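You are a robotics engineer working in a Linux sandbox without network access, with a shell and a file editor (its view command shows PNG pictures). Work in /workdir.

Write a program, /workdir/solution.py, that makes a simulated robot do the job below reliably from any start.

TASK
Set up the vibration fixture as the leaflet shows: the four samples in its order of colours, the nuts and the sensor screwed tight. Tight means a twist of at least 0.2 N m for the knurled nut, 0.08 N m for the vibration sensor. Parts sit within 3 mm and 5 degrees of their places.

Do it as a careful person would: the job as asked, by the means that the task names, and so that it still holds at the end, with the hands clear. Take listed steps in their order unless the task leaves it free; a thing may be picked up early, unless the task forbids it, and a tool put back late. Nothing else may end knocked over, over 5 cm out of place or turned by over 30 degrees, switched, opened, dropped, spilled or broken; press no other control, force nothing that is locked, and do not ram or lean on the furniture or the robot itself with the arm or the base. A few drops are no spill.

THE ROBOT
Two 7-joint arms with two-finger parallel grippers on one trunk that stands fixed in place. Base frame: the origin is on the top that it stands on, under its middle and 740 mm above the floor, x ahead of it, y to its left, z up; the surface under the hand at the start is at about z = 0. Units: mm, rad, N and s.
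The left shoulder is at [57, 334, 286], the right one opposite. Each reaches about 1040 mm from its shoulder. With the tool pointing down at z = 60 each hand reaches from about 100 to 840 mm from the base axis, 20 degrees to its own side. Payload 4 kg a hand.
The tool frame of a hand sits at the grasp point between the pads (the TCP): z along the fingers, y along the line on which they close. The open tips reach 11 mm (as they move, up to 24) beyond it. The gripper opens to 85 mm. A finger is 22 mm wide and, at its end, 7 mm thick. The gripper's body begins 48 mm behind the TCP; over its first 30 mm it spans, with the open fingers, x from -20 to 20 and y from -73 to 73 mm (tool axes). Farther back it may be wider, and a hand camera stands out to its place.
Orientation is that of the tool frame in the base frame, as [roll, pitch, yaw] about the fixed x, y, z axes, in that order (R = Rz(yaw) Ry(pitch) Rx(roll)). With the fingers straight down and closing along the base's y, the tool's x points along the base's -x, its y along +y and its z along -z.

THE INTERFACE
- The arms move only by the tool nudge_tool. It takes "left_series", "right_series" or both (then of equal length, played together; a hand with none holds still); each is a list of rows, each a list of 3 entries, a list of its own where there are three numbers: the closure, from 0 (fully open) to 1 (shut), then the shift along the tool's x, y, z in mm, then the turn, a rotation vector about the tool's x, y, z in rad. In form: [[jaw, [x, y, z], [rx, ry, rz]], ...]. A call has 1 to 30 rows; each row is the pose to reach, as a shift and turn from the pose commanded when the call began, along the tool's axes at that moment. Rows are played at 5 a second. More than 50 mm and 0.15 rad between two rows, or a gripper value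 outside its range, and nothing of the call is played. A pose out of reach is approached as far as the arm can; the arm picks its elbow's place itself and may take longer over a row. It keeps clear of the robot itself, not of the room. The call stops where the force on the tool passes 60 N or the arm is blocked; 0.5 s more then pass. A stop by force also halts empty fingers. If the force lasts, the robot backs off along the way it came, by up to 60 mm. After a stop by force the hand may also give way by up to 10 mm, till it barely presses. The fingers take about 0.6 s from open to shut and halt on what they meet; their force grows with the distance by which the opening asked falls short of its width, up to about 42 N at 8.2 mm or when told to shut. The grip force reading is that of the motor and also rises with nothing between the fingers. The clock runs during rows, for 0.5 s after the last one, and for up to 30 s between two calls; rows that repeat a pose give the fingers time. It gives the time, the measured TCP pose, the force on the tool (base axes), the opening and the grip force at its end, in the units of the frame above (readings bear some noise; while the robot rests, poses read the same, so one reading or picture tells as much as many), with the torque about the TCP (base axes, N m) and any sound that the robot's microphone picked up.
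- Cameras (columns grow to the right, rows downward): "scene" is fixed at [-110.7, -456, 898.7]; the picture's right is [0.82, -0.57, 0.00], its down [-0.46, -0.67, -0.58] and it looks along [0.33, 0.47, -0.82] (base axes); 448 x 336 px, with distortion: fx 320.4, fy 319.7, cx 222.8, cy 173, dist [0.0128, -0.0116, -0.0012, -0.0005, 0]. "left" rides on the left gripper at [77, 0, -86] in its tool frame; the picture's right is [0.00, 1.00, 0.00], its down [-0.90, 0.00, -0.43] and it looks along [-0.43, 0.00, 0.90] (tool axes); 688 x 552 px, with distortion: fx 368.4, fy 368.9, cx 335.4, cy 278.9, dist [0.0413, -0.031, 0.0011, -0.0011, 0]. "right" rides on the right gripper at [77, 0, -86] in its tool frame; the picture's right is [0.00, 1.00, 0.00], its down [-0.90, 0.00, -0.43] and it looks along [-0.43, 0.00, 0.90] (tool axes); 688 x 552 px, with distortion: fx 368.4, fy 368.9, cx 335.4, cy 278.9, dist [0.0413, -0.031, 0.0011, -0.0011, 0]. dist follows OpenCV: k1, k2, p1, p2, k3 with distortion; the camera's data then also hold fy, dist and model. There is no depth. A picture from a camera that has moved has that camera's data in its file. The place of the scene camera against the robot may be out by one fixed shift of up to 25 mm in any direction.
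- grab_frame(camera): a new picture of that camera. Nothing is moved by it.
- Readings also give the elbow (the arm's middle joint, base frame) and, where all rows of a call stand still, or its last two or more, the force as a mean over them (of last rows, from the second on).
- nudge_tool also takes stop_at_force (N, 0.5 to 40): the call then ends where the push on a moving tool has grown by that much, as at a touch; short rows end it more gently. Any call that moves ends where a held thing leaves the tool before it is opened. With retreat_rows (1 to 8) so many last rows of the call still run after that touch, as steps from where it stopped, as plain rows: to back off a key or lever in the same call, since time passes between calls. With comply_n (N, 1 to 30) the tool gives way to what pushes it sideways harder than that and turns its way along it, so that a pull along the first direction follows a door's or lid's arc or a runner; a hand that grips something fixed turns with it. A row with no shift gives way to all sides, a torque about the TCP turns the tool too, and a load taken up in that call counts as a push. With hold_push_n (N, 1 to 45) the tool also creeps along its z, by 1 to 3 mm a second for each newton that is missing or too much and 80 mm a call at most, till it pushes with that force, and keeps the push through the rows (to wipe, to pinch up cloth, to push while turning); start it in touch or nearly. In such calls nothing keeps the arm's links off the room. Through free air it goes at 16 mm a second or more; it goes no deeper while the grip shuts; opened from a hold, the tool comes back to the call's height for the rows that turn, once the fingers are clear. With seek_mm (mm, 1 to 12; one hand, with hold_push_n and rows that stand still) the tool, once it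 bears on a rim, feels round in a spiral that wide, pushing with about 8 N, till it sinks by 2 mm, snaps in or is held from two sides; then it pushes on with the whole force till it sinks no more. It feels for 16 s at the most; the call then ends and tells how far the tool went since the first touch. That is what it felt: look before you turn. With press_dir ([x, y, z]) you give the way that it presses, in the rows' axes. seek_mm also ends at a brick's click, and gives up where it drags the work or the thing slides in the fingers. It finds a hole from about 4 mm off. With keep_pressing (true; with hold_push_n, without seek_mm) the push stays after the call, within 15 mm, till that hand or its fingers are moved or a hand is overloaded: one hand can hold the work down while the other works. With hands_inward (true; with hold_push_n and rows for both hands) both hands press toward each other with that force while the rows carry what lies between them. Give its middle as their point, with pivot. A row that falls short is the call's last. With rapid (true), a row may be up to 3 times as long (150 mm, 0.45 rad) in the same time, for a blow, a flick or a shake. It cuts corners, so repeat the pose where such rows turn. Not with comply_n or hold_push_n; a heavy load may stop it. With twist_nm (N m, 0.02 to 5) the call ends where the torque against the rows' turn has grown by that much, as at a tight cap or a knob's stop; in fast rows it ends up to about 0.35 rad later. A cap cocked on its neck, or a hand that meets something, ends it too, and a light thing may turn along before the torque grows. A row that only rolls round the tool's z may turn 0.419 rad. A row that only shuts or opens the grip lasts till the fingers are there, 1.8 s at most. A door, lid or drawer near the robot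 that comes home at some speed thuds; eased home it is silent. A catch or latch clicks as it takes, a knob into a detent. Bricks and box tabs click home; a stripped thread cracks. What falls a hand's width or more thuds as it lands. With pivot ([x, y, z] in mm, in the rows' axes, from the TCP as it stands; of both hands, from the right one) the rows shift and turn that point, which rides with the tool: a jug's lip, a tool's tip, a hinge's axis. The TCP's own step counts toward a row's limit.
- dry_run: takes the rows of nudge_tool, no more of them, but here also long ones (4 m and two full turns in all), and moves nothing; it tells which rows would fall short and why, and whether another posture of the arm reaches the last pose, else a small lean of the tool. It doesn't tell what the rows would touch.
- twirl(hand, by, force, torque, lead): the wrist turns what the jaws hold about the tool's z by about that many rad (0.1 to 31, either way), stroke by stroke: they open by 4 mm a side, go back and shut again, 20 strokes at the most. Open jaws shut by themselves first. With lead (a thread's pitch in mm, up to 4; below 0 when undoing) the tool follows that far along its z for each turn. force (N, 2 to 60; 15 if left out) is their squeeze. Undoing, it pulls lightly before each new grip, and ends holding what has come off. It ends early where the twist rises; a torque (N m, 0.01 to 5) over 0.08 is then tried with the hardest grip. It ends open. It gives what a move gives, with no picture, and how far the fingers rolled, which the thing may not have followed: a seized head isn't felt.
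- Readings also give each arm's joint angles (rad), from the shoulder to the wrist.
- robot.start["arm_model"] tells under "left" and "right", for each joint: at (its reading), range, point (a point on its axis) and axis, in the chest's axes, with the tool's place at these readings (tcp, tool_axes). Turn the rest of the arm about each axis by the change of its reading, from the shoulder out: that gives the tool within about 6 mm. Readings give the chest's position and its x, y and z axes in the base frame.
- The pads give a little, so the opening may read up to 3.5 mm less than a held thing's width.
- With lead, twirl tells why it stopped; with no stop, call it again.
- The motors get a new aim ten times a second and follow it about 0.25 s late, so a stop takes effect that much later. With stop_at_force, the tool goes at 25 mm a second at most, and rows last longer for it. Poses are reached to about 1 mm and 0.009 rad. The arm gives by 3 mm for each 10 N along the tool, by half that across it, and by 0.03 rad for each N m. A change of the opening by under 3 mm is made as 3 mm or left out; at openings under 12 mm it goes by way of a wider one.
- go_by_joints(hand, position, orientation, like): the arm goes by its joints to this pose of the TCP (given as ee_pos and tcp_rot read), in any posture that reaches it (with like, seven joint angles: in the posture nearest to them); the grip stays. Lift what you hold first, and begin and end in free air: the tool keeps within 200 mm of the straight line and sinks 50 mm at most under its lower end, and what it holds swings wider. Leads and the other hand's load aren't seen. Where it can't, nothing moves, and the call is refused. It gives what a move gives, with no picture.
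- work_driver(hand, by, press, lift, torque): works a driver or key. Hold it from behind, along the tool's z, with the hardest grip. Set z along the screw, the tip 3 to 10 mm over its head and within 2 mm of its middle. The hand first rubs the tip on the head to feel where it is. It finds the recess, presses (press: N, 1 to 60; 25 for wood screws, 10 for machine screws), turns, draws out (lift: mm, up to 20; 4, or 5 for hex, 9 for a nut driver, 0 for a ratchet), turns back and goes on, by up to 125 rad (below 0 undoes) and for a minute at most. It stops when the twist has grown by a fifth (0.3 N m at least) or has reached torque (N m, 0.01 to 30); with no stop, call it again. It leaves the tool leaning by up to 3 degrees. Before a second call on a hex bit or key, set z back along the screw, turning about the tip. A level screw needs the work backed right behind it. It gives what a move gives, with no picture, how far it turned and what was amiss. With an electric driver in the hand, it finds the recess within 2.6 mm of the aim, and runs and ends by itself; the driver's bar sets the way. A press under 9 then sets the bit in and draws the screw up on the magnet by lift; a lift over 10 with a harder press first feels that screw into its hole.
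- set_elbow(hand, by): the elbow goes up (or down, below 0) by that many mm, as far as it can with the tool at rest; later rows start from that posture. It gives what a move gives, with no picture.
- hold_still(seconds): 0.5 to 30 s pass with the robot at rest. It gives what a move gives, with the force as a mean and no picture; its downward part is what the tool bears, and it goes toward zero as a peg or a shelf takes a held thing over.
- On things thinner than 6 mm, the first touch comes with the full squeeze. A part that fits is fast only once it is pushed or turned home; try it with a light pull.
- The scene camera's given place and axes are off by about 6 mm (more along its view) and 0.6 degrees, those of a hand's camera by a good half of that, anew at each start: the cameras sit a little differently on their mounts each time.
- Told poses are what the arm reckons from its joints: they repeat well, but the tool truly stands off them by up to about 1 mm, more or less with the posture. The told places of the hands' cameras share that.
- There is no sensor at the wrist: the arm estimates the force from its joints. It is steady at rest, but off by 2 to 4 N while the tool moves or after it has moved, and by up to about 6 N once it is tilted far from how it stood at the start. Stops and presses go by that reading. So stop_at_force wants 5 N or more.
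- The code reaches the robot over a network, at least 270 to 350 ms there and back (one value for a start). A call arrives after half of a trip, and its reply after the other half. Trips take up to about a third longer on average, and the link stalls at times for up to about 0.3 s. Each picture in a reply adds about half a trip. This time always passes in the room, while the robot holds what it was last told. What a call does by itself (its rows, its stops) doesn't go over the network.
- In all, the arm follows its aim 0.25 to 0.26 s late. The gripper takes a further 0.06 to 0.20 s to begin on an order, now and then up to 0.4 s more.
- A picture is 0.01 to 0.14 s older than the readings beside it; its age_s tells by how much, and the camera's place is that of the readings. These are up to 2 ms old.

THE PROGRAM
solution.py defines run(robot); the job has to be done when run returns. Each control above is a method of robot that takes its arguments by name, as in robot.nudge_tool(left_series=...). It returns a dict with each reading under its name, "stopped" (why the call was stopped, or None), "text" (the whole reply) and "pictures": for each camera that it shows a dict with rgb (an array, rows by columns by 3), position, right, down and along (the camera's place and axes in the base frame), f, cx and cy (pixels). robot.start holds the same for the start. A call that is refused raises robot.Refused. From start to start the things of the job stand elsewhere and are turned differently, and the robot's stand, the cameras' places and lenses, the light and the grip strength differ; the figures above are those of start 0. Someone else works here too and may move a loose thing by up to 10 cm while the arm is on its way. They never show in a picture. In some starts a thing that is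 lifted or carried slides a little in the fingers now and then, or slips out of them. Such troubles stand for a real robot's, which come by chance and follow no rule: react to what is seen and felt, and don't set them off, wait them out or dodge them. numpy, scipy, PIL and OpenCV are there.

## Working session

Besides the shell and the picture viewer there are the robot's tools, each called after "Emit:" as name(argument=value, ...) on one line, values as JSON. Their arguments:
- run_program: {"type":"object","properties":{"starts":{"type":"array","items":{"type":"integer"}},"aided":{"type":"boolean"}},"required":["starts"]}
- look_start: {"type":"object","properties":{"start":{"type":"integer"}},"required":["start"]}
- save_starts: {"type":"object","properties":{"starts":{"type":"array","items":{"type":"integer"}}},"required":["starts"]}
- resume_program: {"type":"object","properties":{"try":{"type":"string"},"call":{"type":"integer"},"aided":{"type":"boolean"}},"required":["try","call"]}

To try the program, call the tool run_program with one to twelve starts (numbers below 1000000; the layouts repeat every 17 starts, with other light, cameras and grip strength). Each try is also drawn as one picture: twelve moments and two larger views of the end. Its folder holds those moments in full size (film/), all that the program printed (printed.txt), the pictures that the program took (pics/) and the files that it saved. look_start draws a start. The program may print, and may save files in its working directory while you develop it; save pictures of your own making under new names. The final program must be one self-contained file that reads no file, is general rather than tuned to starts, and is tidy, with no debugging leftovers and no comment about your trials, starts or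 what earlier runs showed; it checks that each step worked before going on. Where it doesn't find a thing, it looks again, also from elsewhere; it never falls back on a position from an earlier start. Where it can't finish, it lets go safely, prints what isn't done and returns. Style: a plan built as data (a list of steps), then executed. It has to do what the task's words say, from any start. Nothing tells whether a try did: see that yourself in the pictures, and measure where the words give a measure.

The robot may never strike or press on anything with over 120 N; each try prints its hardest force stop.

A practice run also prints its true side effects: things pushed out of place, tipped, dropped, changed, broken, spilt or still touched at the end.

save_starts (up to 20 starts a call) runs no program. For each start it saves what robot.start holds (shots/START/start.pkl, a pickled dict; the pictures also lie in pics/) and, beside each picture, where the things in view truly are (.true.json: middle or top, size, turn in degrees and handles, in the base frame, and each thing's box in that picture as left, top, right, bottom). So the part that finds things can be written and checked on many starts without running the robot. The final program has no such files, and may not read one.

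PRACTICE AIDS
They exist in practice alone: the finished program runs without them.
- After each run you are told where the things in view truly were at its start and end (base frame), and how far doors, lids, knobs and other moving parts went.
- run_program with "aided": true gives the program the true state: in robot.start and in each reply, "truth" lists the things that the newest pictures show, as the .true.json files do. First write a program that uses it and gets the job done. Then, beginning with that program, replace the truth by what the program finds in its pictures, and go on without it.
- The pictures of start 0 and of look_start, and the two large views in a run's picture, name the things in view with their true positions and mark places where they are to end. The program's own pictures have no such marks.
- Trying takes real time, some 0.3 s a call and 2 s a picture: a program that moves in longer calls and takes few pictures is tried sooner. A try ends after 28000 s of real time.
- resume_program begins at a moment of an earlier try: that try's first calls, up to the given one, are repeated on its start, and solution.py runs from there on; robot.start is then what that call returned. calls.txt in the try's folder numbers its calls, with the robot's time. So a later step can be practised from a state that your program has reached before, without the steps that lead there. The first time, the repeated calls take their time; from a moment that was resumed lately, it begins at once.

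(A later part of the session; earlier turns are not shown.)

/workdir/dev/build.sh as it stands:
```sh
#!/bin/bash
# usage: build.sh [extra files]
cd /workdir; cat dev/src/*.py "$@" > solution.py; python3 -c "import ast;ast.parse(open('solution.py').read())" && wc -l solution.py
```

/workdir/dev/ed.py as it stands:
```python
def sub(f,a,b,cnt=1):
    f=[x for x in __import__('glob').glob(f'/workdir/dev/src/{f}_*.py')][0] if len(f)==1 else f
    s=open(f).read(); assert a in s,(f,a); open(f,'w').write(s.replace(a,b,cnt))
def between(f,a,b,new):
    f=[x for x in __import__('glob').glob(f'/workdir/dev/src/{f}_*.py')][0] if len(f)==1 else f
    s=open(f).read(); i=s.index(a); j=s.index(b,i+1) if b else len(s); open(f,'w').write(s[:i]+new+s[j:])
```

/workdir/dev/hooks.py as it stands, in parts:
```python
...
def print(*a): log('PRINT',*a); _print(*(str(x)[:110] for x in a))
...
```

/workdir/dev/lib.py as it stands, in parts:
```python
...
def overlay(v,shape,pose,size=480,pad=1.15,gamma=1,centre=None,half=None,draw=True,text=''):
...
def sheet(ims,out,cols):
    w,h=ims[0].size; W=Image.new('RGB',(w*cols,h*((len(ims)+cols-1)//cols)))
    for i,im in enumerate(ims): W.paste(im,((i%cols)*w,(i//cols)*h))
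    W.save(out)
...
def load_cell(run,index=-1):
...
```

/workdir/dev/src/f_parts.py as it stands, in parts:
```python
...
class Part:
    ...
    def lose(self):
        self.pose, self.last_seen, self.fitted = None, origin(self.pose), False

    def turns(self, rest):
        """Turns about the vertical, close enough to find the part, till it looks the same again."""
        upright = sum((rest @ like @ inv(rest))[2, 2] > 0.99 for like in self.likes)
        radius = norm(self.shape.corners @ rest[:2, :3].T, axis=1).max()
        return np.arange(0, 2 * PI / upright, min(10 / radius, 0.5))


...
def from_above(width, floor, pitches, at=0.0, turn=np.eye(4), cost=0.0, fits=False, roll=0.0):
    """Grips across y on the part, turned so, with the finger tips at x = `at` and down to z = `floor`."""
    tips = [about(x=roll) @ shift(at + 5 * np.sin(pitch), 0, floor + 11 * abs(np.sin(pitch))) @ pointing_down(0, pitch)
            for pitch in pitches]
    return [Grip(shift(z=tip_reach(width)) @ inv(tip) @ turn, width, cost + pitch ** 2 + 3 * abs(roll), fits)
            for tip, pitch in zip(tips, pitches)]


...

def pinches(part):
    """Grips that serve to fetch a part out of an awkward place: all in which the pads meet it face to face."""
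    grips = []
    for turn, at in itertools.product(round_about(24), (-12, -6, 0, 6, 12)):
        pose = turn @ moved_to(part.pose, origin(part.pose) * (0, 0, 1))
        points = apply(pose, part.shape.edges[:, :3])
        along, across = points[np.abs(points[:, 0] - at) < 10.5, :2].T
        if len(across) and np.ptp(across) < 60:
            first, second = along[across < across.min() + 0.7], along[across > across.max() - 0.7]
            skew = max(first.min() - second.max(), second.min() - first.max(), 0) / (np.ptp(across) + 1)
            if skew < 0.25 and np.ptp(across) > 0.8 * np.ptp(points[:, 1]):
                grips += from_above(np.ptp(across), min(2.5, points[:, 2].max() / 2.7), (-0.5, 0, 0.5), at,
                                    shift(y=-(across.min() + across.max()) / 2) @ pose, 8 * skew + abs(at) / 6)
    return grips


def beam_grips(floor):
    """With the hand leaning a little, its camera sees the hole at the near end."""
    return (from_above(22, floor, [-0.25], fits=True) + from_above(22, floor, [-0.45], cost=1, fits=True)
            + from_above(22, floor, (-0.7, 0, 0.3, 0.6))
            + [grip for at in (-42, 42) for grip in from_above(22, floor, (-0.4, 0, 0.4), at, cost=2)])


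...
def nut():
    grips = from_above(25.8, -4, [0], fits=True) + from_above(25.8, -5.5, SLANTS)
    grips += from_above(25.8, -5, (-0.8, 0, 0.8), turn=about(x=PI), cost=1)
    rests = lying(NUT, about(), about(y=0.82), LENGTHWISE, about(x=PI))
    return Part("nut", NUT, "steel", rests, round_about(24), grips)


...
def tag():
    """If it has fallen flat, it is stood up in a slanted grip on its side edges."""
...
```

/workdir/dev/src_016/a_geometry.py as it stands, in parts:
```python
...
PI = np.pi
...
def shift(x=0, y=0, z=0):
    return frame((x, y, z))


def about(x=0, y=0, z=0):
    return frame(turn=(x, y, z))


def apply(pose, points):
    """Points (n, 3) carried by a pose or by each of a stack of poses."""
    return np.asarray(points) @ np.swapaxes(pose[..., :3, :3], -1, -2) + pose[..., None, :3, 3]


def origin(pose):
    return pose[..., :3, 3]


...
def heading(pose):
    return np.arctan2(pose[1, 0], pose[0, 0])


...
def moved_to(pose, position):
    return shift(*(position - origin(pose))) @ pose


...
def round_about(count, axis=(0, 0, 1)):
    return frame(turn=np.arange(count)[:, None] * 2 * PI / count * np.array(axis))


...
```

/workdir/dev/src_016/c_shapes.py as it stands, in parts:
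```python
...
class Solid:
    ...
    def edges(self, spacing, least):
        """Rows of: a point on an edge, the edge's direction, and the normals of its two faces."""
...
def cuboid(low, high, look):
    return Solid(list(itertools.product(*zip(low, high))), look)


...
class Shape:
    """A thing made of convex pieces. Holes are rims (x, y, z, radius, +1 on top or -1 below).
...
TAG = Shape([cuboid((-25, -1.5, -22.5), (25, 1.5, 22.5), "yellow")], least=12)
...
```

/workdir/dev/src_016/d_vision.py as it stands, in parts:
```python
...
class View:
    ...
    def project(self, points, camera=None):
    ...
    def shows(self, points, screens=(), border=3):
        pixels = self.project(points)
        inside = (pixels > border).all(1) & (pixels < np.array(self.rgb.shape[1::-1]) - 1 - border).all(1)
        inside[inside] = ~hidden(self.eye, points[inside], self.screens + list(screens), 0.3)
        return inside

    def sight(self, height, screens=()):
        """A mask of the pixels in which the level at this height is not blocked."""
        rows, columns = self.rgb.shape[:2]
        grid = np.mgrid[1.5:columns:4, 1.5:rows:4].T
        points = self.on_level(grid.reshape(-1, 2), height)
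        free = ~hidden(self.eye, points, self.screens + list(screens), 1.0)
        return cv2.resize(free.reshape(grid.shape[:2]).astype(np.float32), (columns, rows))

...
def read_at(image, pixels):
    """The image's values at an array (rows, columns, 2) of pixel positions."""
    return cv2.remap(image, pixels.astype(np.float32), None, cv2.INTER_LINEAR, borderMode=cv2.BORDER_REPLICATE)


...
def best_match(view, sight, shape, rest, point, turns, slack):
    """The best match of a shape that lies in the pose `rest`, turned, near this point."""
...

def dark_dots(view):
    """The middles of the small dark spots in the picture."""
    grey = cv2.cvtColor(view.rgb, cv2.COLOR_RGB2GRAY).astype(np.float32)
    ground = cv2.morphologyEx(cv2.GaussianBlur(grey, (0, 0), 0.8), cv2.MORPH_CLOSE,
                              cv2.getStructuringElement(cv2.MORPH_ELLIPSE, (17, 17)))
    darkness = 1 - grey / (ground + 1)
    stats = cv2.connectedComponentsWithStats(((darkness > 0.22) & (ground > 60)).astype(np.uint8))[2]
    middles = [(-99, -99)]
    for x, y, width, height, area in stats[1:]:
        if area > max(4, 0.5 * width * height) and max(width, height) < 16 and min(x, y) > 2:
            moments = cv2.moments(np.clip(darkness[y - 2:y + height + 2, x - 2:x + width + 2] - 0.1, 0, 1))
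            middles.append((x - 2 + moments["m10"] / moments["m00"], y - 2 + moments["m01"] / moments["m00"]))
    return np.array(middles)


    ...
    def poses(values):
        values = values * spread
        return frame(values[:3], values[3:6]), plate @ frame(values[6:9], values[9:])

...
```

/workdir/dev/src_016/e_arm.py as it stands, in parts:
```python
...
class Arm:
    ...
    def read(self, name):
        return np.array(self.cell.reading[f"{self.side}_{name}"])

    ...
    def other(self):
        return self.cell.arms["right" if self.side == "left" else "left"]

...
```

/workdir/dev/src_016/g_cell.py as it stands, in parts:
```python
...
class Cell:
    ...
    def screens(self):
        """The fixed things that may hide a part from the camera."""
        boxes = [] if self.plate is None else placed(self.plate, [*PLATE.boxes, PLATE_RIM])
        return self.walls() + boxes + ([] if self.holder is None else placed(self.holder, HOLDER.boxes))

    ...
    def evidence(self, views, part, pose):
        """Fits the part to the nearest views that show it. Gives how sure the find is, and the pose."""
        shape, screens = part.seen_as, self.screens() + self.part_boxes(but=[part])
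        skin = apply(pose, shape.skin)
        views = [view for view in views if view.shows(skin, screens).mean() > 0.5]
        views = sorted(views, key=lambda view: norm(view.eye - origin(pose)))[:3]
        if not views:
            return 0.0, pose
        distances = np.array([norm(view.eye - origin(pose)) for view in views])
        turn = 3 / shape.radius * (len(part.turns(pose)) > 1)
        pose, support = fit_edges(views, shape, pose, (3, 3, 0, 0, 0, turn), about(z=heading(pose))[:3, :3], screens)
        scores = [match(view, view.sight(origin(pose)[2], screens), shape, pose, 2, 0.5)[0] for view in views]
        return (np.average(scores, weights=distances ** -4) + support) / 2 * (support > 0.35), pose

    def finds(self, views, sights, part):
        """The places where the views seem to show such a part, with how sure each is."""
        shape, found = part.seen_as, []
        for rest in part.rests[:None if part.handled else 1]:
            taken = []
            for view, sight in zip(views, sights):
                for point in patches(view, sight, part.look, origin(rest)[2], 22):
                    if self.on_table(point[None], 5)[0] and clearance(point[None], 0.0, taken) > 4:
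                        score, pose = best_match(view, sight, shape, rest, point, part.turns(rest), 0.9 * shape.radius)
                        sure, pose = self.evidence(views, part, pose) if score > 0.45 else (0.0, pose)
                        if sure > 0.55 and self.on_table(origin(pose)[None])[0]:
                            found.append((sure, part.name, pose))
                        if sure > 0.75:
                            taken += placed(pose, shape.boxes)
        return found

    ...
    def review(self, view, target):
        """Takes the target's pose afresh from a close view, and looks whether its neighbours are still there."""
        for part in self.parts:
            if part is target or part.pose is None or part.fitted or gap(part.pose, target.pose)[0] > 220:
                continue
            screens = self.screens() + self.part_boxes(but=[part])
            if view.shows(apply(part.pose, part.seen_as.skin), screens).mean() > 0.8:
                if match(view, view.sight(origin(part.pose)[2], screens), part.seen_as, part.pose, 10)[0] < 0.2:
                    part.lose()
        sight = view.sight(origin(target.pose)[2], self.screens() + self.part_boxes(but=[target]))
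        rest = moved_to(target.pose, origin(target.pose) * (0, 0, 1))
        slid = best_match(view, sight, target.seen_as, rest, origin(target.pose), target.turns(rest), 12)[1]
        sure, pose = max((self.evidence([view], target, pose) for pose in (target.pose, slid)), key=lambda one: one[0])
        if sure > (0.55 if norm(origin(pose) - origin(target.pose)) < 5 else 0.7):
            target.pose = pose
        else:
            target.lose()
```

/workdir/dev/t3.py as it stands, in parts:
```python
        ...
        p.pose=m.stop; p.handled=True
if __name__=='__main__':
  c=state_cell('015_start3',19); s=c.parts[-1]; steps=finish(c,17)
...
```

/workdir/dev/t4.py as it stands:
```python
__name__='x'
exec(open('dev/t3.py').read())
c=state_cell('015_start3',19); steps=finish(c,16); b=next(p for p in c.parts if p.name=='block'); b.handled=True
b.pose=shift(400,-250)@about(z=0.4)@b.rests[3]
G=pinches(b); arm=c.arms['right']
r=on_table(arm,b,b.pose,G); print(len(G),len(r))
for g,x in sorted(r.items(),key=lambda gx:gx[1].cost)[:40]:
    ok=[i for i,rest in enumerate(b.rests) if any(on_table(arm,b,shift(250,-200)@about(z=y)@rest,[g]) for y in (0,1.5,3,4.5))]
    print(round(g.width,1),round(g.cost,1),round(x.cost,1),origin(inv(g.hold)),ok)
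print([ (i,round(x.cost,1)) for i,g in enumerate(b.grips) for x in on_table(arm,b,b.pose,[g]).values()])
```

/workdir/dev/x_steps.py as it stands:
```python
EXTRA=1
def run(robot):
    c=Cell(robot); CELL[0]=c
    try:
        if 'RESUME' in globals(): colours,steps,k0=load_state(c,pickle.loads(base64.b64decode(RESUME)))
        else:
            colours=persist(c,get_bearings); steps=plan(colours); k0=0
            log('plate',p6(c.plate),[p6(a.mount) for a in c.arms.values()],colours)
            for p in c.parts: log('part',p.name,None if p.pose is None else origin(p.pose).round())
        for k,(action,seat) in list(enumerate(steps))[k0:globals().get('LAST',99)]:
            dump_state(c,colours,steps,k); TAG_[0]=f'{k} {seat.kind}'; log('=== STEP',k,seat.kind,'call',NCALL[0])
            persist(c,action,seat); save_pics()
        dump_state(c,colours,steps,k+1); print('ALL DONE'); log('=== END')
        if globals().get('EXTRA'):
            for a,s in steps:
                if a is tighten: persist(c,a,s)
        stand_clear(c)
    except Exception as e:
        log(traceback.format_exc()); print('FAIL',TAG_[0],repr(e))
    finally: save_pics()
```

```bash
cd /workdir && python3 - <<'EOF'
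s=open('dev/t3.py').read(); open('dev/tl.py','w').write(s[:s.index("if __name__")])
s=open('dev/t4.py').read().replace("__name__='x'\n","").replace('t3.py','tl.py'); open('dev/t4.py','w').write(s)
EOF
python3 dev/t4.py; grep -h "AFTER" runs/015*/log.txt | cut -c1-200
```

```text
228 217
54.8 0.2 0.3 [-0.    4.28 -5.86] []
54.7 0.4 0.6 [ 0.    4.28 -5.87] []
54.8 0.2 0.7 [ 0.    4.28 -5.86] []
54.8 0.5 0.9 [ 4.32 10.56 -4.79] [3]
54.7 0.6 0.9 [  4.4    1.38 -11.49] [3]
54.7 0.4 1.0 [-0.    4.28 -5.87] []
54.8 0.5 1.1 [ 4.32 10.56 -4.79] [3]
53.9 1.0 1.1 [-0.    4.39 -6.01] []
54.1 1.1 1.3 [ 0.    4.37 -5.99] []
54.8 1.2 1.3 [-3.62  0.41 -8.68] []
54.8 1.2 1.3 [ 3.62  8.14 -3.04] []
54.7 0.6 1.4 [-4.4  10.52 -4.83] [3]
54.7 1.4 1.6 [-3.69  8.11 -3.09] []
53.9 1.0 1.6 [ 0.    4.39 -6.01] []
54.7 1.4 1.6 [ 3.69  0.46 -8.66] []
53.9 1.3 1.6 [ -2.73   0.61 -12.24] [3]
54.1 1.3 1.6 [  2.82   0.64 -12.19] [3]
54.7 0.6 1.7 [  4.4    1.38 -11.49] [3]
48.9 1.6 1.7 [-0.    4.96 -6.81] []
54.8 1.2 1.7 [ 3.62  8.14 -3.04] []
54.8 1.2 1.7 [-3.62  0.41 -8.68] []
54.1 1.1 1.7 [-0.    4.37 -5.99] []
49.2 1.6 1.7 [ 0.    4.93 -6.76] []
53.9 1.3 1.8 [ 2.73 11.47 -4.33] [3]
53.9 1.3 1.8 [ 2.73 11.47 -4.33] [3]
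54.1 1.3 1.8 [-2.82 11.41 -4.34] [3]
54.8 1.5 1.9 [ 0.7   6.69 -7.61] [3]
54.8 1.5 1.9 [ 7.94 14.43 -1.97] [3]
54.7 1.6 1.9 [  8.09  -2.44 -14.28] [3]
54.7 1.6 1.9 [ 0.72  5.21 -8.7 ] [3]
48.6 1.9 2.0 [-0.26  9.86 -3.31] []
48.3 1.9 2.0 [ 0.24  9.88 -3.34] []
48.6 1.9 2.0 [  0.26   0.13 -10.4 ] []
48.3 1.9 2.0 [ -0.24   0.16 -10.43] []
53.5 2.0 2.0 [ 2.05  9.   -2.76] []
53.5 2.0 2.0 [-2.05 -0.12 -9.41] []
54.7 1.4 2.0 [-3.69  8.11 -3.09] []
54.7 1.4 2.0 [ 3.69  0.46 -8.66] []
50.8 2.0 2.0 [ 3.07 14.21  0.38] []
50.8 2.0 2.1 [ -3.07  -4.7  -13.41] []
[]
[  263] AFTER tag None [([245.0, -327.0, 23.0], 180, 122.0)]
[  481] AFTER nut None [([79.0, -104.0, 11.0], 47, -177.0), ([143.0, -538.0, 8.0], 0, 41.0), ([399.0, -362.0, 8.0], 0, -43.0), ([359.0, -267.0, 8.0], 0, -88.0)]
[  868] AFTER block (array([ 553.5 , -273.22,   12.  ]), np.float64(89.99999999999999)) [([552.0, -274.0, 12.0], 90, 98.0)]
[  921] AFTER red sample (array([  3.86, -94.3 ,  13.49]), np.float64(1.2074182697257333e-06)) [([5.0, -95.0, 13.0], 0, -120.0)]
[  979] AFTER saddle (array([269.96,  84.87,  10.  ]), np.float64(0.0)) [([304.0, 356.0, 10.0], 0, -156.0), ([271.0, 85.0, 10.0], 0, -9.0)]
[ 1021] AFTER nut (array([ 198.05, -383.1 ,    7.5 ]), np.float64(180.0)) []
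[ 1208] AFTER bar (array([345.59, 251.47,   6.  ]), np.float64(8.537736462515939e-07)) [([206.0, 180.0, 6.0], 0, 5.0), ([345.0, 252.0, 6.0], 0, 175.0)]
[  207] AFTER tag (array([ 400.05, -518.83,    1.5 ]), np.float64(89.99999999999999)) [([399.0, -519.0, 2.0], 90, -92.0)]
[  260] AFTER nut (array([ 69.93, -88.33,   7.5 ]), np.float64(180.0)) [([70.0, -89.0, 8.0], 180, -18.0), ([91.0, -199.0, 8.0], 0, 92.0), ([114.0, -580.0, 8.0], 0, -1.0)]
[  513] AFTER sensor None [([404.0, -219.0, 17.0], 0, 132.0)]
[  737] AFTER block (array([ 370.34, -702.99,   12.  ]), np.float64(89.99999999999999)) [([369.0, -700.0, 12.0], 90, -168.0)]
[  852] AFTER red sample (array([ 165.29, -541.37,   13.49]), np.float64(1.2074182697257333e-06)) [([164.0, -541.0, 13.0], 180, 58.0)]
[  899] AFTER saddle (array([310.28,   2.62,  10.  ]), np.float64(nan)) [([345.0, -167.0, 10.0], 0, -92.0), ([310.0, 2.0, 10.0], 0, -9.0)]
[  962] AFTER nut (array([ 539.1 , -396.11,    7.5 ]), np.float64(0.0)) [([538.0, -397.0, 8.0], 0, 137.0), ([91.0, -199.0, 8.0], 0, 92.0)]
[ 1007] AFTER sensor (array([ 364.59, -239.59,    9.53]), np.float64(89.99999999999999)) [([365.0, -237.0, 9.0], 92, 85.0)]
[ 1117] AFTER bar (array([187.9 ,  84.88,   6.  ]), np.float64(1.2074182697257333e-06)) [([188.0, 85.0, 6.0], 0, -2.0), ([80.0, 195.0, 6.0], 0, -38.0)]
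[  218] AFTER tag (array([ 412.66, -360.72,    1.5 ]), np.float64(89.99999999999999)) [([412.0, -360.0, 7.0], 101, -93.0)]
[  254] AFTER nut (array([382.41, -48.67,   7.5 ]), np.float64(0.0)) [([381.0, -48.0, 8.0], 180, 137.0), ([326.0, -151.0, 8.0], 0, 20.0), ([366.0, -211.0, 8.0], 0, -106.0), ([332.0, -282.0, 8.0], 0, 1
[  359] AFTER block (array([ 439.84, -153.65,   12.  ]), np.float64(89.99999999999999)) [([437.0, -156.0, 12.0], 90, 134.0)]
[  431] AFTER red sample (array([422.58, -84.99,  13.49]), np.float64(8.537736462515939e-07)) [([421.0, -86.0, 13.0], 45, 141.0)]
[  478] AFTER saddle (array([390.21, 168.8 ,  10.  ]), np.float64(0.0)) [([197.0, 234.0, 10.0], 0, 11.0), ([390.0, 168.0, 10.0], 0, -80.0)]
[  573] AFTER nut (array([ 389.39, -325.85,   12.84]), np.float64(89.99999999999999)) [([412.0, 1.0, 8.0], 180, 136.0), ([326.0, -151.0, 8.0], 0, 20.0), ([366.0, -197.0, 13.0], 90, -23.0), ([332.0, -2
[  668] AFTER bar (array([392.66, 482.29,   6.  ]), np.float64(0.0)) [([241.0, 361.0, 6.0], 0, -8.0), ([392.0, 483.0, 6.0], 0, 155.0)]
[  247] AFTER tag (array([ 194.01, -245.38,    1.5 ]), np.float64(89.99999999999999)) [([194.0, -245.0, 2.0], 90, -79.0)]
[  334] AFTER nut (array([349.34,  -2.59,   7.5 ]), np.float64(0.0)) [([361.0, 67.0, 8.0], 0, -178.0), ([159.0, -272.0, 8.0], 0, 105.0), ([136.0, -219.0, 8.0], 0, 114.0), ([350.0, -2.0, 8.0], 0, -114.
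[  464] AFTER sensor (array([ 493.73, -170.63,    9.53]), np.float64(89.99999999999999)) [([493.0, -172.0, 9.0], 92, 41.0)]
[  549] AFTER block (array([412.93, 100.63,  12.  ]), np.float64(89.99999999999999)) [([410.0, 101.0, 12.0], 90, 83.0)]
[  704] AFTER red sample (array([ 157.64, -140.62,   13.49]), np.float64(0.0)) [([158.0, -140.0, 13.0], 135, 40.0)]
[  787] AFTER saddle (array([237.37, 259.98,  10.  ]), np.float64(8.537736462515939e-07)) [([238.0, 261.0, 10.0], 0, 163.0), ([260.0, 341.0, 10.0], 0, 0.0)]
[  828] AFTER nut (array([367.03,  92.5 ,   7.5 ]), np.float64(0.0)) [([368.0, 93.0, 8.0], 0, -179.0), ([136.0, -219.0, 8.0], 0, 114.0), ([400.0, -110.0, 8.0], 0, -114.0)]
[  872] AFTER sensor (array([ 517.34, -151.76,   13.  ]), np.float64(8.537736462515939e-07)) [([518.0, -151.0, 17.0], 0, 87.0)]
[  917] AFTER bar (array([247.95, 575.55,   6.  ]), np.float64(8.537736462515939e-07)) [([281.0, 408.0, 6.0], 0, -3.0), ([249.0, 577.0, 6.0], 0, -5.0)]
```

```bash
cd /workdir && cat > dev/t.py <<'EOF'
exec(open('dev/ed.py').read())
between('f','def pinches(','def beam_grips','''def pinches(part):
    """Grips that serve to fetch a part out of an awkward place: all in which the pads meet it opposite each other."""
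    grips, height = [], origin(part.pose)[2]
    for turn, at in itertools.product(round_about(24), (-12, -6, 0, 6, 12)):
        pose = about(z=-heading(part.pose)) @ moved_to(part.pose, (0, 0, height))
        points = apply(turn @ pose, part.shape.edges[:, :3])
        along, across = points[np.abs(points[:, 0] - at) < 10.5, :2].T
        if len(across) and 0.8 * np.ptp(points[:, 1]) < np.ptp(across) < 60:
            width, middle = np.ptp(across), (across.min() + across.max()) / 2
            first, second = along[across < across.min() + 0.7], along[across > across.max() - 0.7]
            overlap = min(first.max(), second.max()) - max(first.min(), second.min())
            if overlap > -0.25 * width:
                grips += from_above(width, max(1.1, height - 6), (-0.5, 0, 0.5), at, shift(y=-middle) @ turn @ pose,
                                    3 - min(overlap, 9) / 3 + abs(at) / 6)
    return grips


''')
sub('f','''    grips, height = [], origin(part.pose)[2]
''','''    grips, height = [], origin(part.pose)[2]
    pose = about(z=-heading(part.pose)) @ moved_to(part.pose, (0, 0, height))
''')
sub('f','''        pose = about(z=-heading(part.pose)) @ moved_to(part.pose, (0, 0, height))
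        points''','''        points''')
EOF
python3 dev/t.py; python3 dev/t3.py | tail -22
```

```text
    0.8 left 0 None 0s
block rest 1
    12.8 right 18 (array([ 251.07, -200.26,   10.  ]), array([0., 0., 1.])) 7s
    1.9 left 1 None 0s
block rest 2
    11.9 right 10 (array([ 251.07, -200.26,   10.  ]), array([0., 0., 1.])) 7s
    1.8 left 1 None 0s
block rest 3
    17.9 left ('pinch', np.float64(46.00000000000001), 0.0) (array([370.72, 359.81,  12.  ]), array([0., 1., 0.])) 14s
    10.0 left 16 (array([ 371.07, -200.19,   10.  ]), array([0., 0., 1.])) 7s
    1.7 right 1 None 0s
tag flat 0
    14.2 right ('pinch', np.float64(50.00000000000001), 0.25) (array([290.77, 279.76,   1.5 ]), array([0., 1., 0.])) 4s
    6.6 left 7 None 0s
tag flat 1.5
    13.9 right ('pinch', np.float64(45.0), 0.0) (array([290.77, 279.76,   1.5 ]), array([0., 1., 0.])) 4s
    6.6 left 7 None 0s
tag flat 3
    6.8 left 7 None 0s
tag flat 4.5
    14.2 left ('pinch', np.float64(45.000000000000014), 0.25) (array([290.77, 279.76,   1.5 ]), array([0., 1., 0.])) 4s
    6.6 left 7 None 0s
```

```bash
cd /workdir && ls runs && grep -n -B1 -A12 "> take.* nut" runs/015_start3/log.txt | grep -E "take|PIC|sure|TROUBLE" | cut -c1-150 | head -40; grep -n -A12 "> take.* nut" runs/015_start15/log.txt | grep -E "take|PIC|sure|TROUBLE" | cut -c1-150 | head -30
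```

```text
002_start10
003_start10
004_start10
005_start10
006_start10
007_start17
007_start19
008_start18
008_start21
008_start22
008_start23
008_start24
008_start25
008_start28
008_start32
008_start33
008_start36
009_start0
009_start11
009_start13
010_start0
010_start1
010_start13
010_start5
011_start0
011_start1
011_start13
011_start5
012_start0
012_start13
012_start4
012_start6
012_start7
012_start9
013_start0
013_start12
013_start4
013_start7
014_start10
014_start12
014_start14
014_start15
014_start16
014_start2
014_start3
014_start4
014_start6
014_start7
014_start8
014_start9
015_start15
015_start2
015_start3
015_start8
016_start15
129:[  231] > take left nut [426. -66.   8.] grip 0
131-[  235] 121 PIC 29 left
133-[  235]     sure nut 0.88 moved 0.5
135-[  235]     sure nut 0.88 moved 0.5
138-[  241] 124 PIC 30 left
159:[  254] > take left nut [382. -49.   8.] grip 0
161-[  258] 136 PIC 33 left
163-[  258]     sure nut 0.66 moved 0.3
165-[  258]     sure nut 0.76 moved 1.3
168-[  263] 139 PIC 34 left
171-[  264] < TROUBLE take the nut was not between the fingers as it should be
189:[  272] > take left nut [383. -49.   8.] grip 0
193-[  281] 151 PIC 36 left
195-[  281]     sure nut 0.65 moved 1.1
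197-[  281]     sure nut 0.64 moved 1.2
200-[  286] 154 PIC 37 left
220:[  295] > take left nut [382. -48.   8.] grip 0
222-[  298] 164 PIC 39 left
224-[  298]     sure nut 0.69 moved 0.8
226-[  298]     sure nut 0.68 moved 0.8
229-[  303] 167 PIC 40 left
527:[  508] > take right nut [411.  -0.   8.] grip 0
529-[  511] 308 PIC 75 right
531-[  511]     sure nut 0.00 moved 2.5
533-[  511]     sure nut 0.63 moved 2.4
537-[  521] 314 PIC 76 left
539-[  523] 317 PIC 77 left
569:[  544] > take right nut [ 366. -211.    8.] grip 0
571-[  547] 336 PIC 81 right
573-[  547]     sure nut 0.85 moved 0.7
575-[  547]     sure nut 0.85 moved 0.7
578-[  551] 339 PIC 82 right
661:[  610] > take right nut [ 374. -196.   13.] grip 7
663-[  617] 382 PIC 94 right
665-[  617]     sure nut 0.66 moved 6.2
667-[  617]     sure nut 0.64 moved 6.2
670-[  623] 386 PIC 95 right
274:[  460] > take left nut [  85. -111.    8.] grip 0
276-[  463] 253 PIC 53 left
278-[  463]     sure nut 0.90 moved 0.3
280-[  463]     sure nut 0.90 moved 0.3
283-[  467] 256 PIC 54 left
347:[  572] > take left nut [  78. -103.   11.] grip 6
349-[  579] 327 PIC 70 left
351-[  579]     sure nut 0.65 moved 0.1
353-[  579]     sure nut 0.52 moved 2.7
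356-[  584] 330 PIC 71 left
378:[  612] > take left nut [ 280. -310.    8.] grip 0
380-[  616] 346 PIC 74 left
382-[  616]     sure nut 0.86 moved 0.6
384-[  616]     sure nut 0.86 moved 0.6
387-[  621] 349 PIC 75 left
753:[ 1003] > take left nut [ 280. -310.    8.] grip 0
755-[ 1006] 635 PIC 130 left
757-[ 1006]     sure nut 0.85 moved 0.6
759-[ 1006]     sure nut 0.85 moved 0.6
762-[ 1010] 638 PIC 131 left
794:[ 1027] > take right nut [ 198. -383.    8.] grip 7
799-[ 1039] 655 PIC 134 right
801-[ 1039]     sure nut 0.72 moved 1.7
803-[ 1039]     sure nut 0.72 moved 1.9
806-[ 1045] 659 PIC 135 right
851:[ 1081] > take left nut [ 320. -350.   13.] grip 6
856-[ 1092] 685 PIC 140 left
858-[ 1093]     sure nut 0.77 moved 2.5
860-[ 1093]     sure nut 0.78 moved 2.5
863-[ 1097] 688 PIC 141 left
```

```bash
cd /workdir && cat > dev/t4.py <<'EOF'
exec(open('dev/lib.py').read())
for run,items in (('015_start3',[(29,(426,-66)),(33,(382,-49)),(36,(383,-49)),(39,(382,-48)),(75,(411,0)),(81,(366,-211)),(94,(374,-196))]),('015_start15',[(53,(85,-111)),(70,(78,-103)),(74,(280,-310)),(134,(198,-383)),(140,(320,-350))])):
    c,V=load_cell(run); p=nut()
    for i,xy in items:
        v=V[i]; sight=v.sight(8,c.screens()); out=[]
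        t=min(v.truth,key=lambda t:norm(np.array(t['centre'][:2])-xy))
        for rest in p.rests:
            sc,pose=best_match(v,sight,p.shape,rest,np.r_[xy,0],p.turns(rest),12)
            sure,pose=c.evidence([v],p,pose); out.append(f'{sc:.2f}/{sure:.2f} d{norm(origin(pose)[:2]-t["centre"][:2]):.1f}')
        print(run,i,t['name'],t['tilt'],out)
EOF
python3 dev/t4.py
```

```text
015_start3 29 knurled nut 0 ['0.98/0.88 d1.2', '0.95/0.77 d3.6', '0.64/0.00 d5.9', '0.91/0.67 d0.6']
015_start3 33 knurled nut 180 ['0.89/0.66 d1.5', '0.87/0.68 d4.1', '0.66/0.45 d5.3', '0.89/0.79 d1.7']
015_start3 36 knurled nut 180 ['0.86/0.64 d0.6', '0.84/0.58 d2.0', '0.66/0.00 d2.7', '0.86/0.78 d0.6']
015_start3 39 knurled nut 180 ['0.86/0.68 d0.7', '0.84/0.56 d2.3', '0.68/0.55 d5.2', '0.86/0.76 d0.7']
015_start3 75 knurled nut 180 ['0.93/0.63 d0.9', '0.90/0.00 d4.1', '0.69/0.41 d4.9', '0.92/0.80 d1.1']
015_start3 81 knurled nut 0 ['0.98/0.86 d0.9', '0.96/0.76 d5.1', '0.65/0.00 d6.0', '0.92/0.00 d1.0']
015_start3 94 knurled nut 90 ['0.44/0.43 d15.2', '0.43/0.00 d19.4', '0.73/0.64 d4.1', '0.47/0.43 d23.7']
015_start15 53 knurled nut 0 ['0.98/0.90 d1.0', '0.98/0.86 d4.9', '0.66/0.52 d4.8', '0.96/0.70 d2.6']
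015_start15 70 knurled nut 47 ['0.34/0.41 d4.7', '0.64/0.69 d1.0', '0.59/0.00 d6.4', '0.38/0.39 d2.1']
015_start15 74 knurled nut 0 ['0.98/0.86 d1.7', '0.96/0.77 d6.3', '0.65/0.49 d4.8', '0.93/0.71 d3.2']Traceback (most recent call last):
  File "/workdir/dev/t4.py", line 6, in <module>
    t=min(v.truth,key=lambda t:norm(np.array(t['centre'][:2])-xy))
ValueError: min() iterable argument is empty
```

```bash
cd /workdir && cat > dev/t.py <<'EOF'
exec(open('dev/ed.py').read())
between('g','        rest = moved_to(target.pose',None,'''        slid = [best_match(view, sight, target.seen_as, rest, origin(target.pose), target.turns(rest), 12)[1]
                for rest in target.likely_rests()]
        (sure, pose), *others = [self.evidence([view], target, pose) for pose in (target.pose, *slid)]
        sure, pose = max((sure + 0.03, pose), *others, key=lambda one: one[0])
        if sure < (0.56 if norm(origin(pose) - origin(target.pose)) < 5 else 0.7):
            return target.lose()
        target.pose = print_on_top(view, pose) if target.seen_as is TAG else pose
''')
sub('g','for rest in part.rests[:None if part.handled else 1]:','for rest in part.likely_rests():')
sub('f','''    def turns(self, rest):''','''    def likely_rests(self):
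        return self.rests if self.handled else self.rests[:1]

    def turns(self, rest):''')
sub('d','def dark_dots(view):','''def print_on_top(view, tag):
    """The tag's pose, or that with half a turn in its plane: the one that has the print on its upper half."""
    band = np.mgrid[-18:19, 0:1, 6:14].reshape(1, 3, -1).T[..., 0]
    return min(tag, tag @ about(y=PI), key=lambda pose: read_at(view.tones, view.project(apply(pose, band))[None]).mean())


def dark_dots(view):''')
sub('d',"np.mgrid[-18:19, 0:1, 6:14].reshape(1, 3, -1).T[..., 0]","np.mgrid[-18:19, 0:1, 6:14].reshape(3, -1).T")
EOF
python3 dev/t.py; grep -A4 "> take.* tag" runs/015_start{2,3,8}/log.txt | grep -E "take|PIC|sure" | cut -c1-120
```

```text
runs/015_start2/log.txt:[  168] > take right tag [ 355. -479.   30.] grip 5
runs/015_start2/log.txt-[  185] 97 PIC 20 right
runs/015_start2/log.txt-[  185]     sure tag 0.90 moved 0.2
runs/015_start3/log.txt:[  196] > take left tag [ 380. -353.   30.] grip 0
runs/015_start3/log.txt-[  199] 94 PIC 21 left
runs/015_start3/log.txt-[  199]     sure tag 0.88 moved 0.2
runs/015_start8/log.txt:[  197] > take left tag [ 245. -227.   30.] grip 1
runs/015_start8/log.txt:[  247] > take left tag [ 194. -245.    2.] grip 6
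runs/015_start8/log.txt-[  253] 111 PIC 24 left
```

```bash
cd /workdir && grep -E "> take.* tag|PIC|TROUBLE|PRINT" runs/015_start2/log.txt | sed -n 20,45p | cut -c1-150; cat > dev/t4.py <<'EOF'
exec(open('dev/lib.py').read())
ims=[]
for run,items in (('015_start8',[(24,(194,-245))]),('015_start2',[(i,(400,-519)) for i in (23,24,25)]),('015_start3',[(i,(412,-360)) for i in (24,25,26)])):
    c,V=load_cell(run); p=tag(); p.seen_as=TAG; p.handled=True
    for i,xy in items:
        v=V[i]; sight=v.sight(2,c.screens()); rest=p.rests[1]
        if not v.shows(np.array([[*xy,2.]]))[0]: continue
        sc,pose=best_match(v,sight,p.shape,rest,np.r_[xy,0],p.turns(rest),12)
        sure,pose=c.evidence([v],p,pose)
        band=np.mgrid[-18:19,0:1,6:14].reshape(3,-1).T
        print(run,i,sure,[read_at(v.tones,v.project(apply(q,band))[None]).mean() for q in (pose,pose@about(y=PI),pose@about(y=PI/2),pose@about(y=-PI/2))])
        pose=print_on_top(v,pose)
        ims.append(overlay(v,Shape([cuboid((-25,-1.5,0),(25,1.5,22.5),None)]),pose,300,2))
sheet(ims,'dev/m1.png',4)
EOF
python3 dev/t4.py
```

```text
[  135] 94 PIC 19 right
[  168] > take right tag [ 355. -479.   30.] grip 5
[  185] 97 PIC 20 right
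[  191] 100 PIC 21 right
[  198] 103 PIC 22 right
[  207] 109 PIC 23 right
[  207] PRINT Mishap: no hand can get at the tag
[  210] 112 PIC 24 right
[  210] PRINT Mishap: no hand can get at the tag
[  213] 115 PIC 25 right
[  214] PRINT Mishap: no hand can get at the tag
[  217] 118 PIC 26 right
[  217] PRINT Mishap: no hand can get at the tag
[  217] PRINT FAILED tag 4 tries have failed
[  220] 121 PIC 27 right
[  234] 127 PIC 28 left
[  241] 130 PIC 29 left
[  246] 133 PIC 30 left
[  254] 139 PIC 31 left
[  259] 142 PIC 32 left
[  277] 146 PIC 33 left
[  282] 149 PIC 34 left
[  288] 152 PIC 35 left
[  299] 156 PIC 36 left
[  326] 165 PIC 37 left
[  331] 168 PIC 38 left
015_start8 24 0.842606051109134 [np.float32(5.261574), np.float32(5.144901), np.float32(5.2187495), np.float32(5.2273016)]
015_start2 23 0.9353340514527098 [np.float32(5.2328277), np.float32(5.0996175), np.float32(5.1983256), np.float32(5.2043467)]
015_start2 24 0.9308442929302607 [np.float32(5.205498), np.float32(5.067767), np.float32(5.1577225), np.float32(5.177207)]
015_start2 25 0.9283663894674008 [np.float32(5.1994386), np.float32(5.0626674), np.float32(5.153252), np.float32(5.1691046)]
015_start3 24 0.9908080843754306 [np.float32(4.8202863), np.float32(4.945922), np.float32(4.9120626), np.float32(4.907902)]
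015_start3 25 0.9909611500074926 [np.float32(4.885134), np.float32(5.013729), np.float32(4.9815397), np.float32(4.9765625)]
015_start3 26 0.9908253903831638 [np.float32(4.811765), np.float32(4.937015), np.float32(4.9044266), np.float32(4.902413)]
```

View /workdir/dev/m1.png

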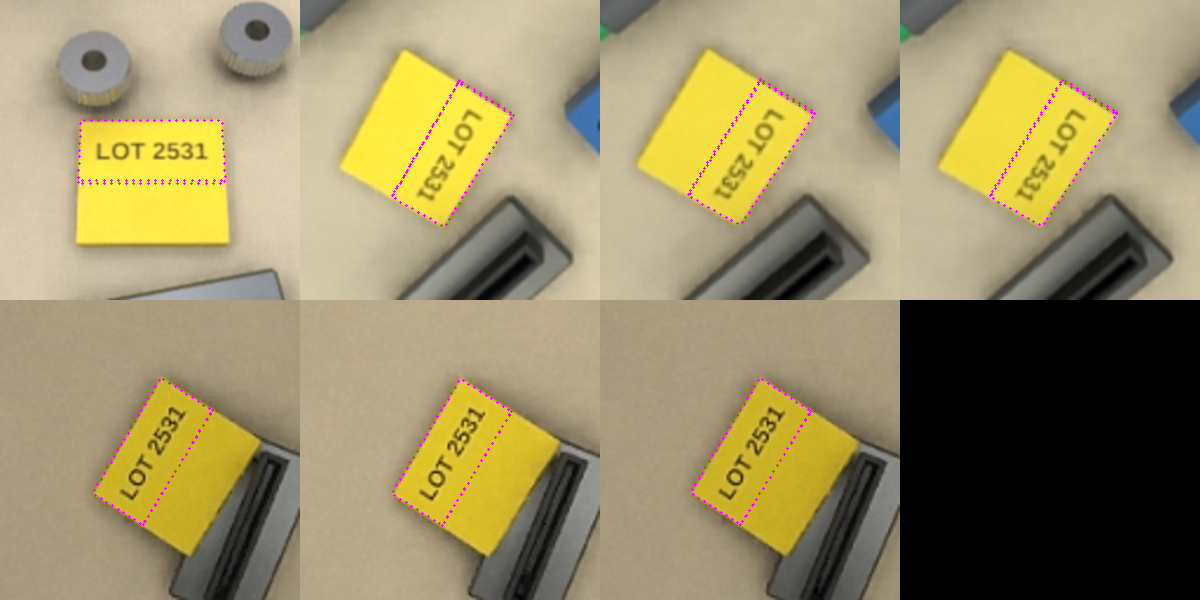

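```bash
cd /workdir && cat > dev/t.py <<'EOF'
exec(open('dev/ed.py').read())
sub('g','''        if sure < (0.56 if norm(origin(pose) - origin(target.pose)) < 5 else 0.7):
            return target.lose()
        target.pose = print_on_top(view, pose) if target.seen_as is TAG else pose
''','''        if sure > (0.56 if norm(origin(pose) - origin(target.pose)) < 5 else 0.7):
            target.pose = pose
        else:
            target.lose()
''')
sub('g','''        return (np.average(scores, weights=distances ** -4) + support) / 2 * (support > 0.35), pose
''','''        sure = (np.average(scores, weights=distances ** -4) + support) / 2 * (support > 0.35)
        return sure, print_on_top(views[0], pose) if shape is TAG else pose
''')
sub('d','''    return min(tag, tag @ about(y=PI), key=lambda pose: read_at(view.tones, view.project(apply(pose, band))[None]).mean())
''','''    poses = np.array([tag, tag @ about(y=PI)])
    return poses[read_at(view.tones, view.project(apply(poses, band))).mean((1, 2)).argmin()]
''')
sub('dev/x_steps.py','EXTRA=1\n','')
EOF
python3 dev/t.py; python3 dev/t4.py | wc -l; grep -l -i crack runs/*/log.txt; dev/build.sh dev/hooks.py dev/x_steps.py; rm -rf runs/00[2-9]_* runs/01[0-2]_*; du -sh runs
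```

```text
7
2165 solution.py
1.8G	runs
```

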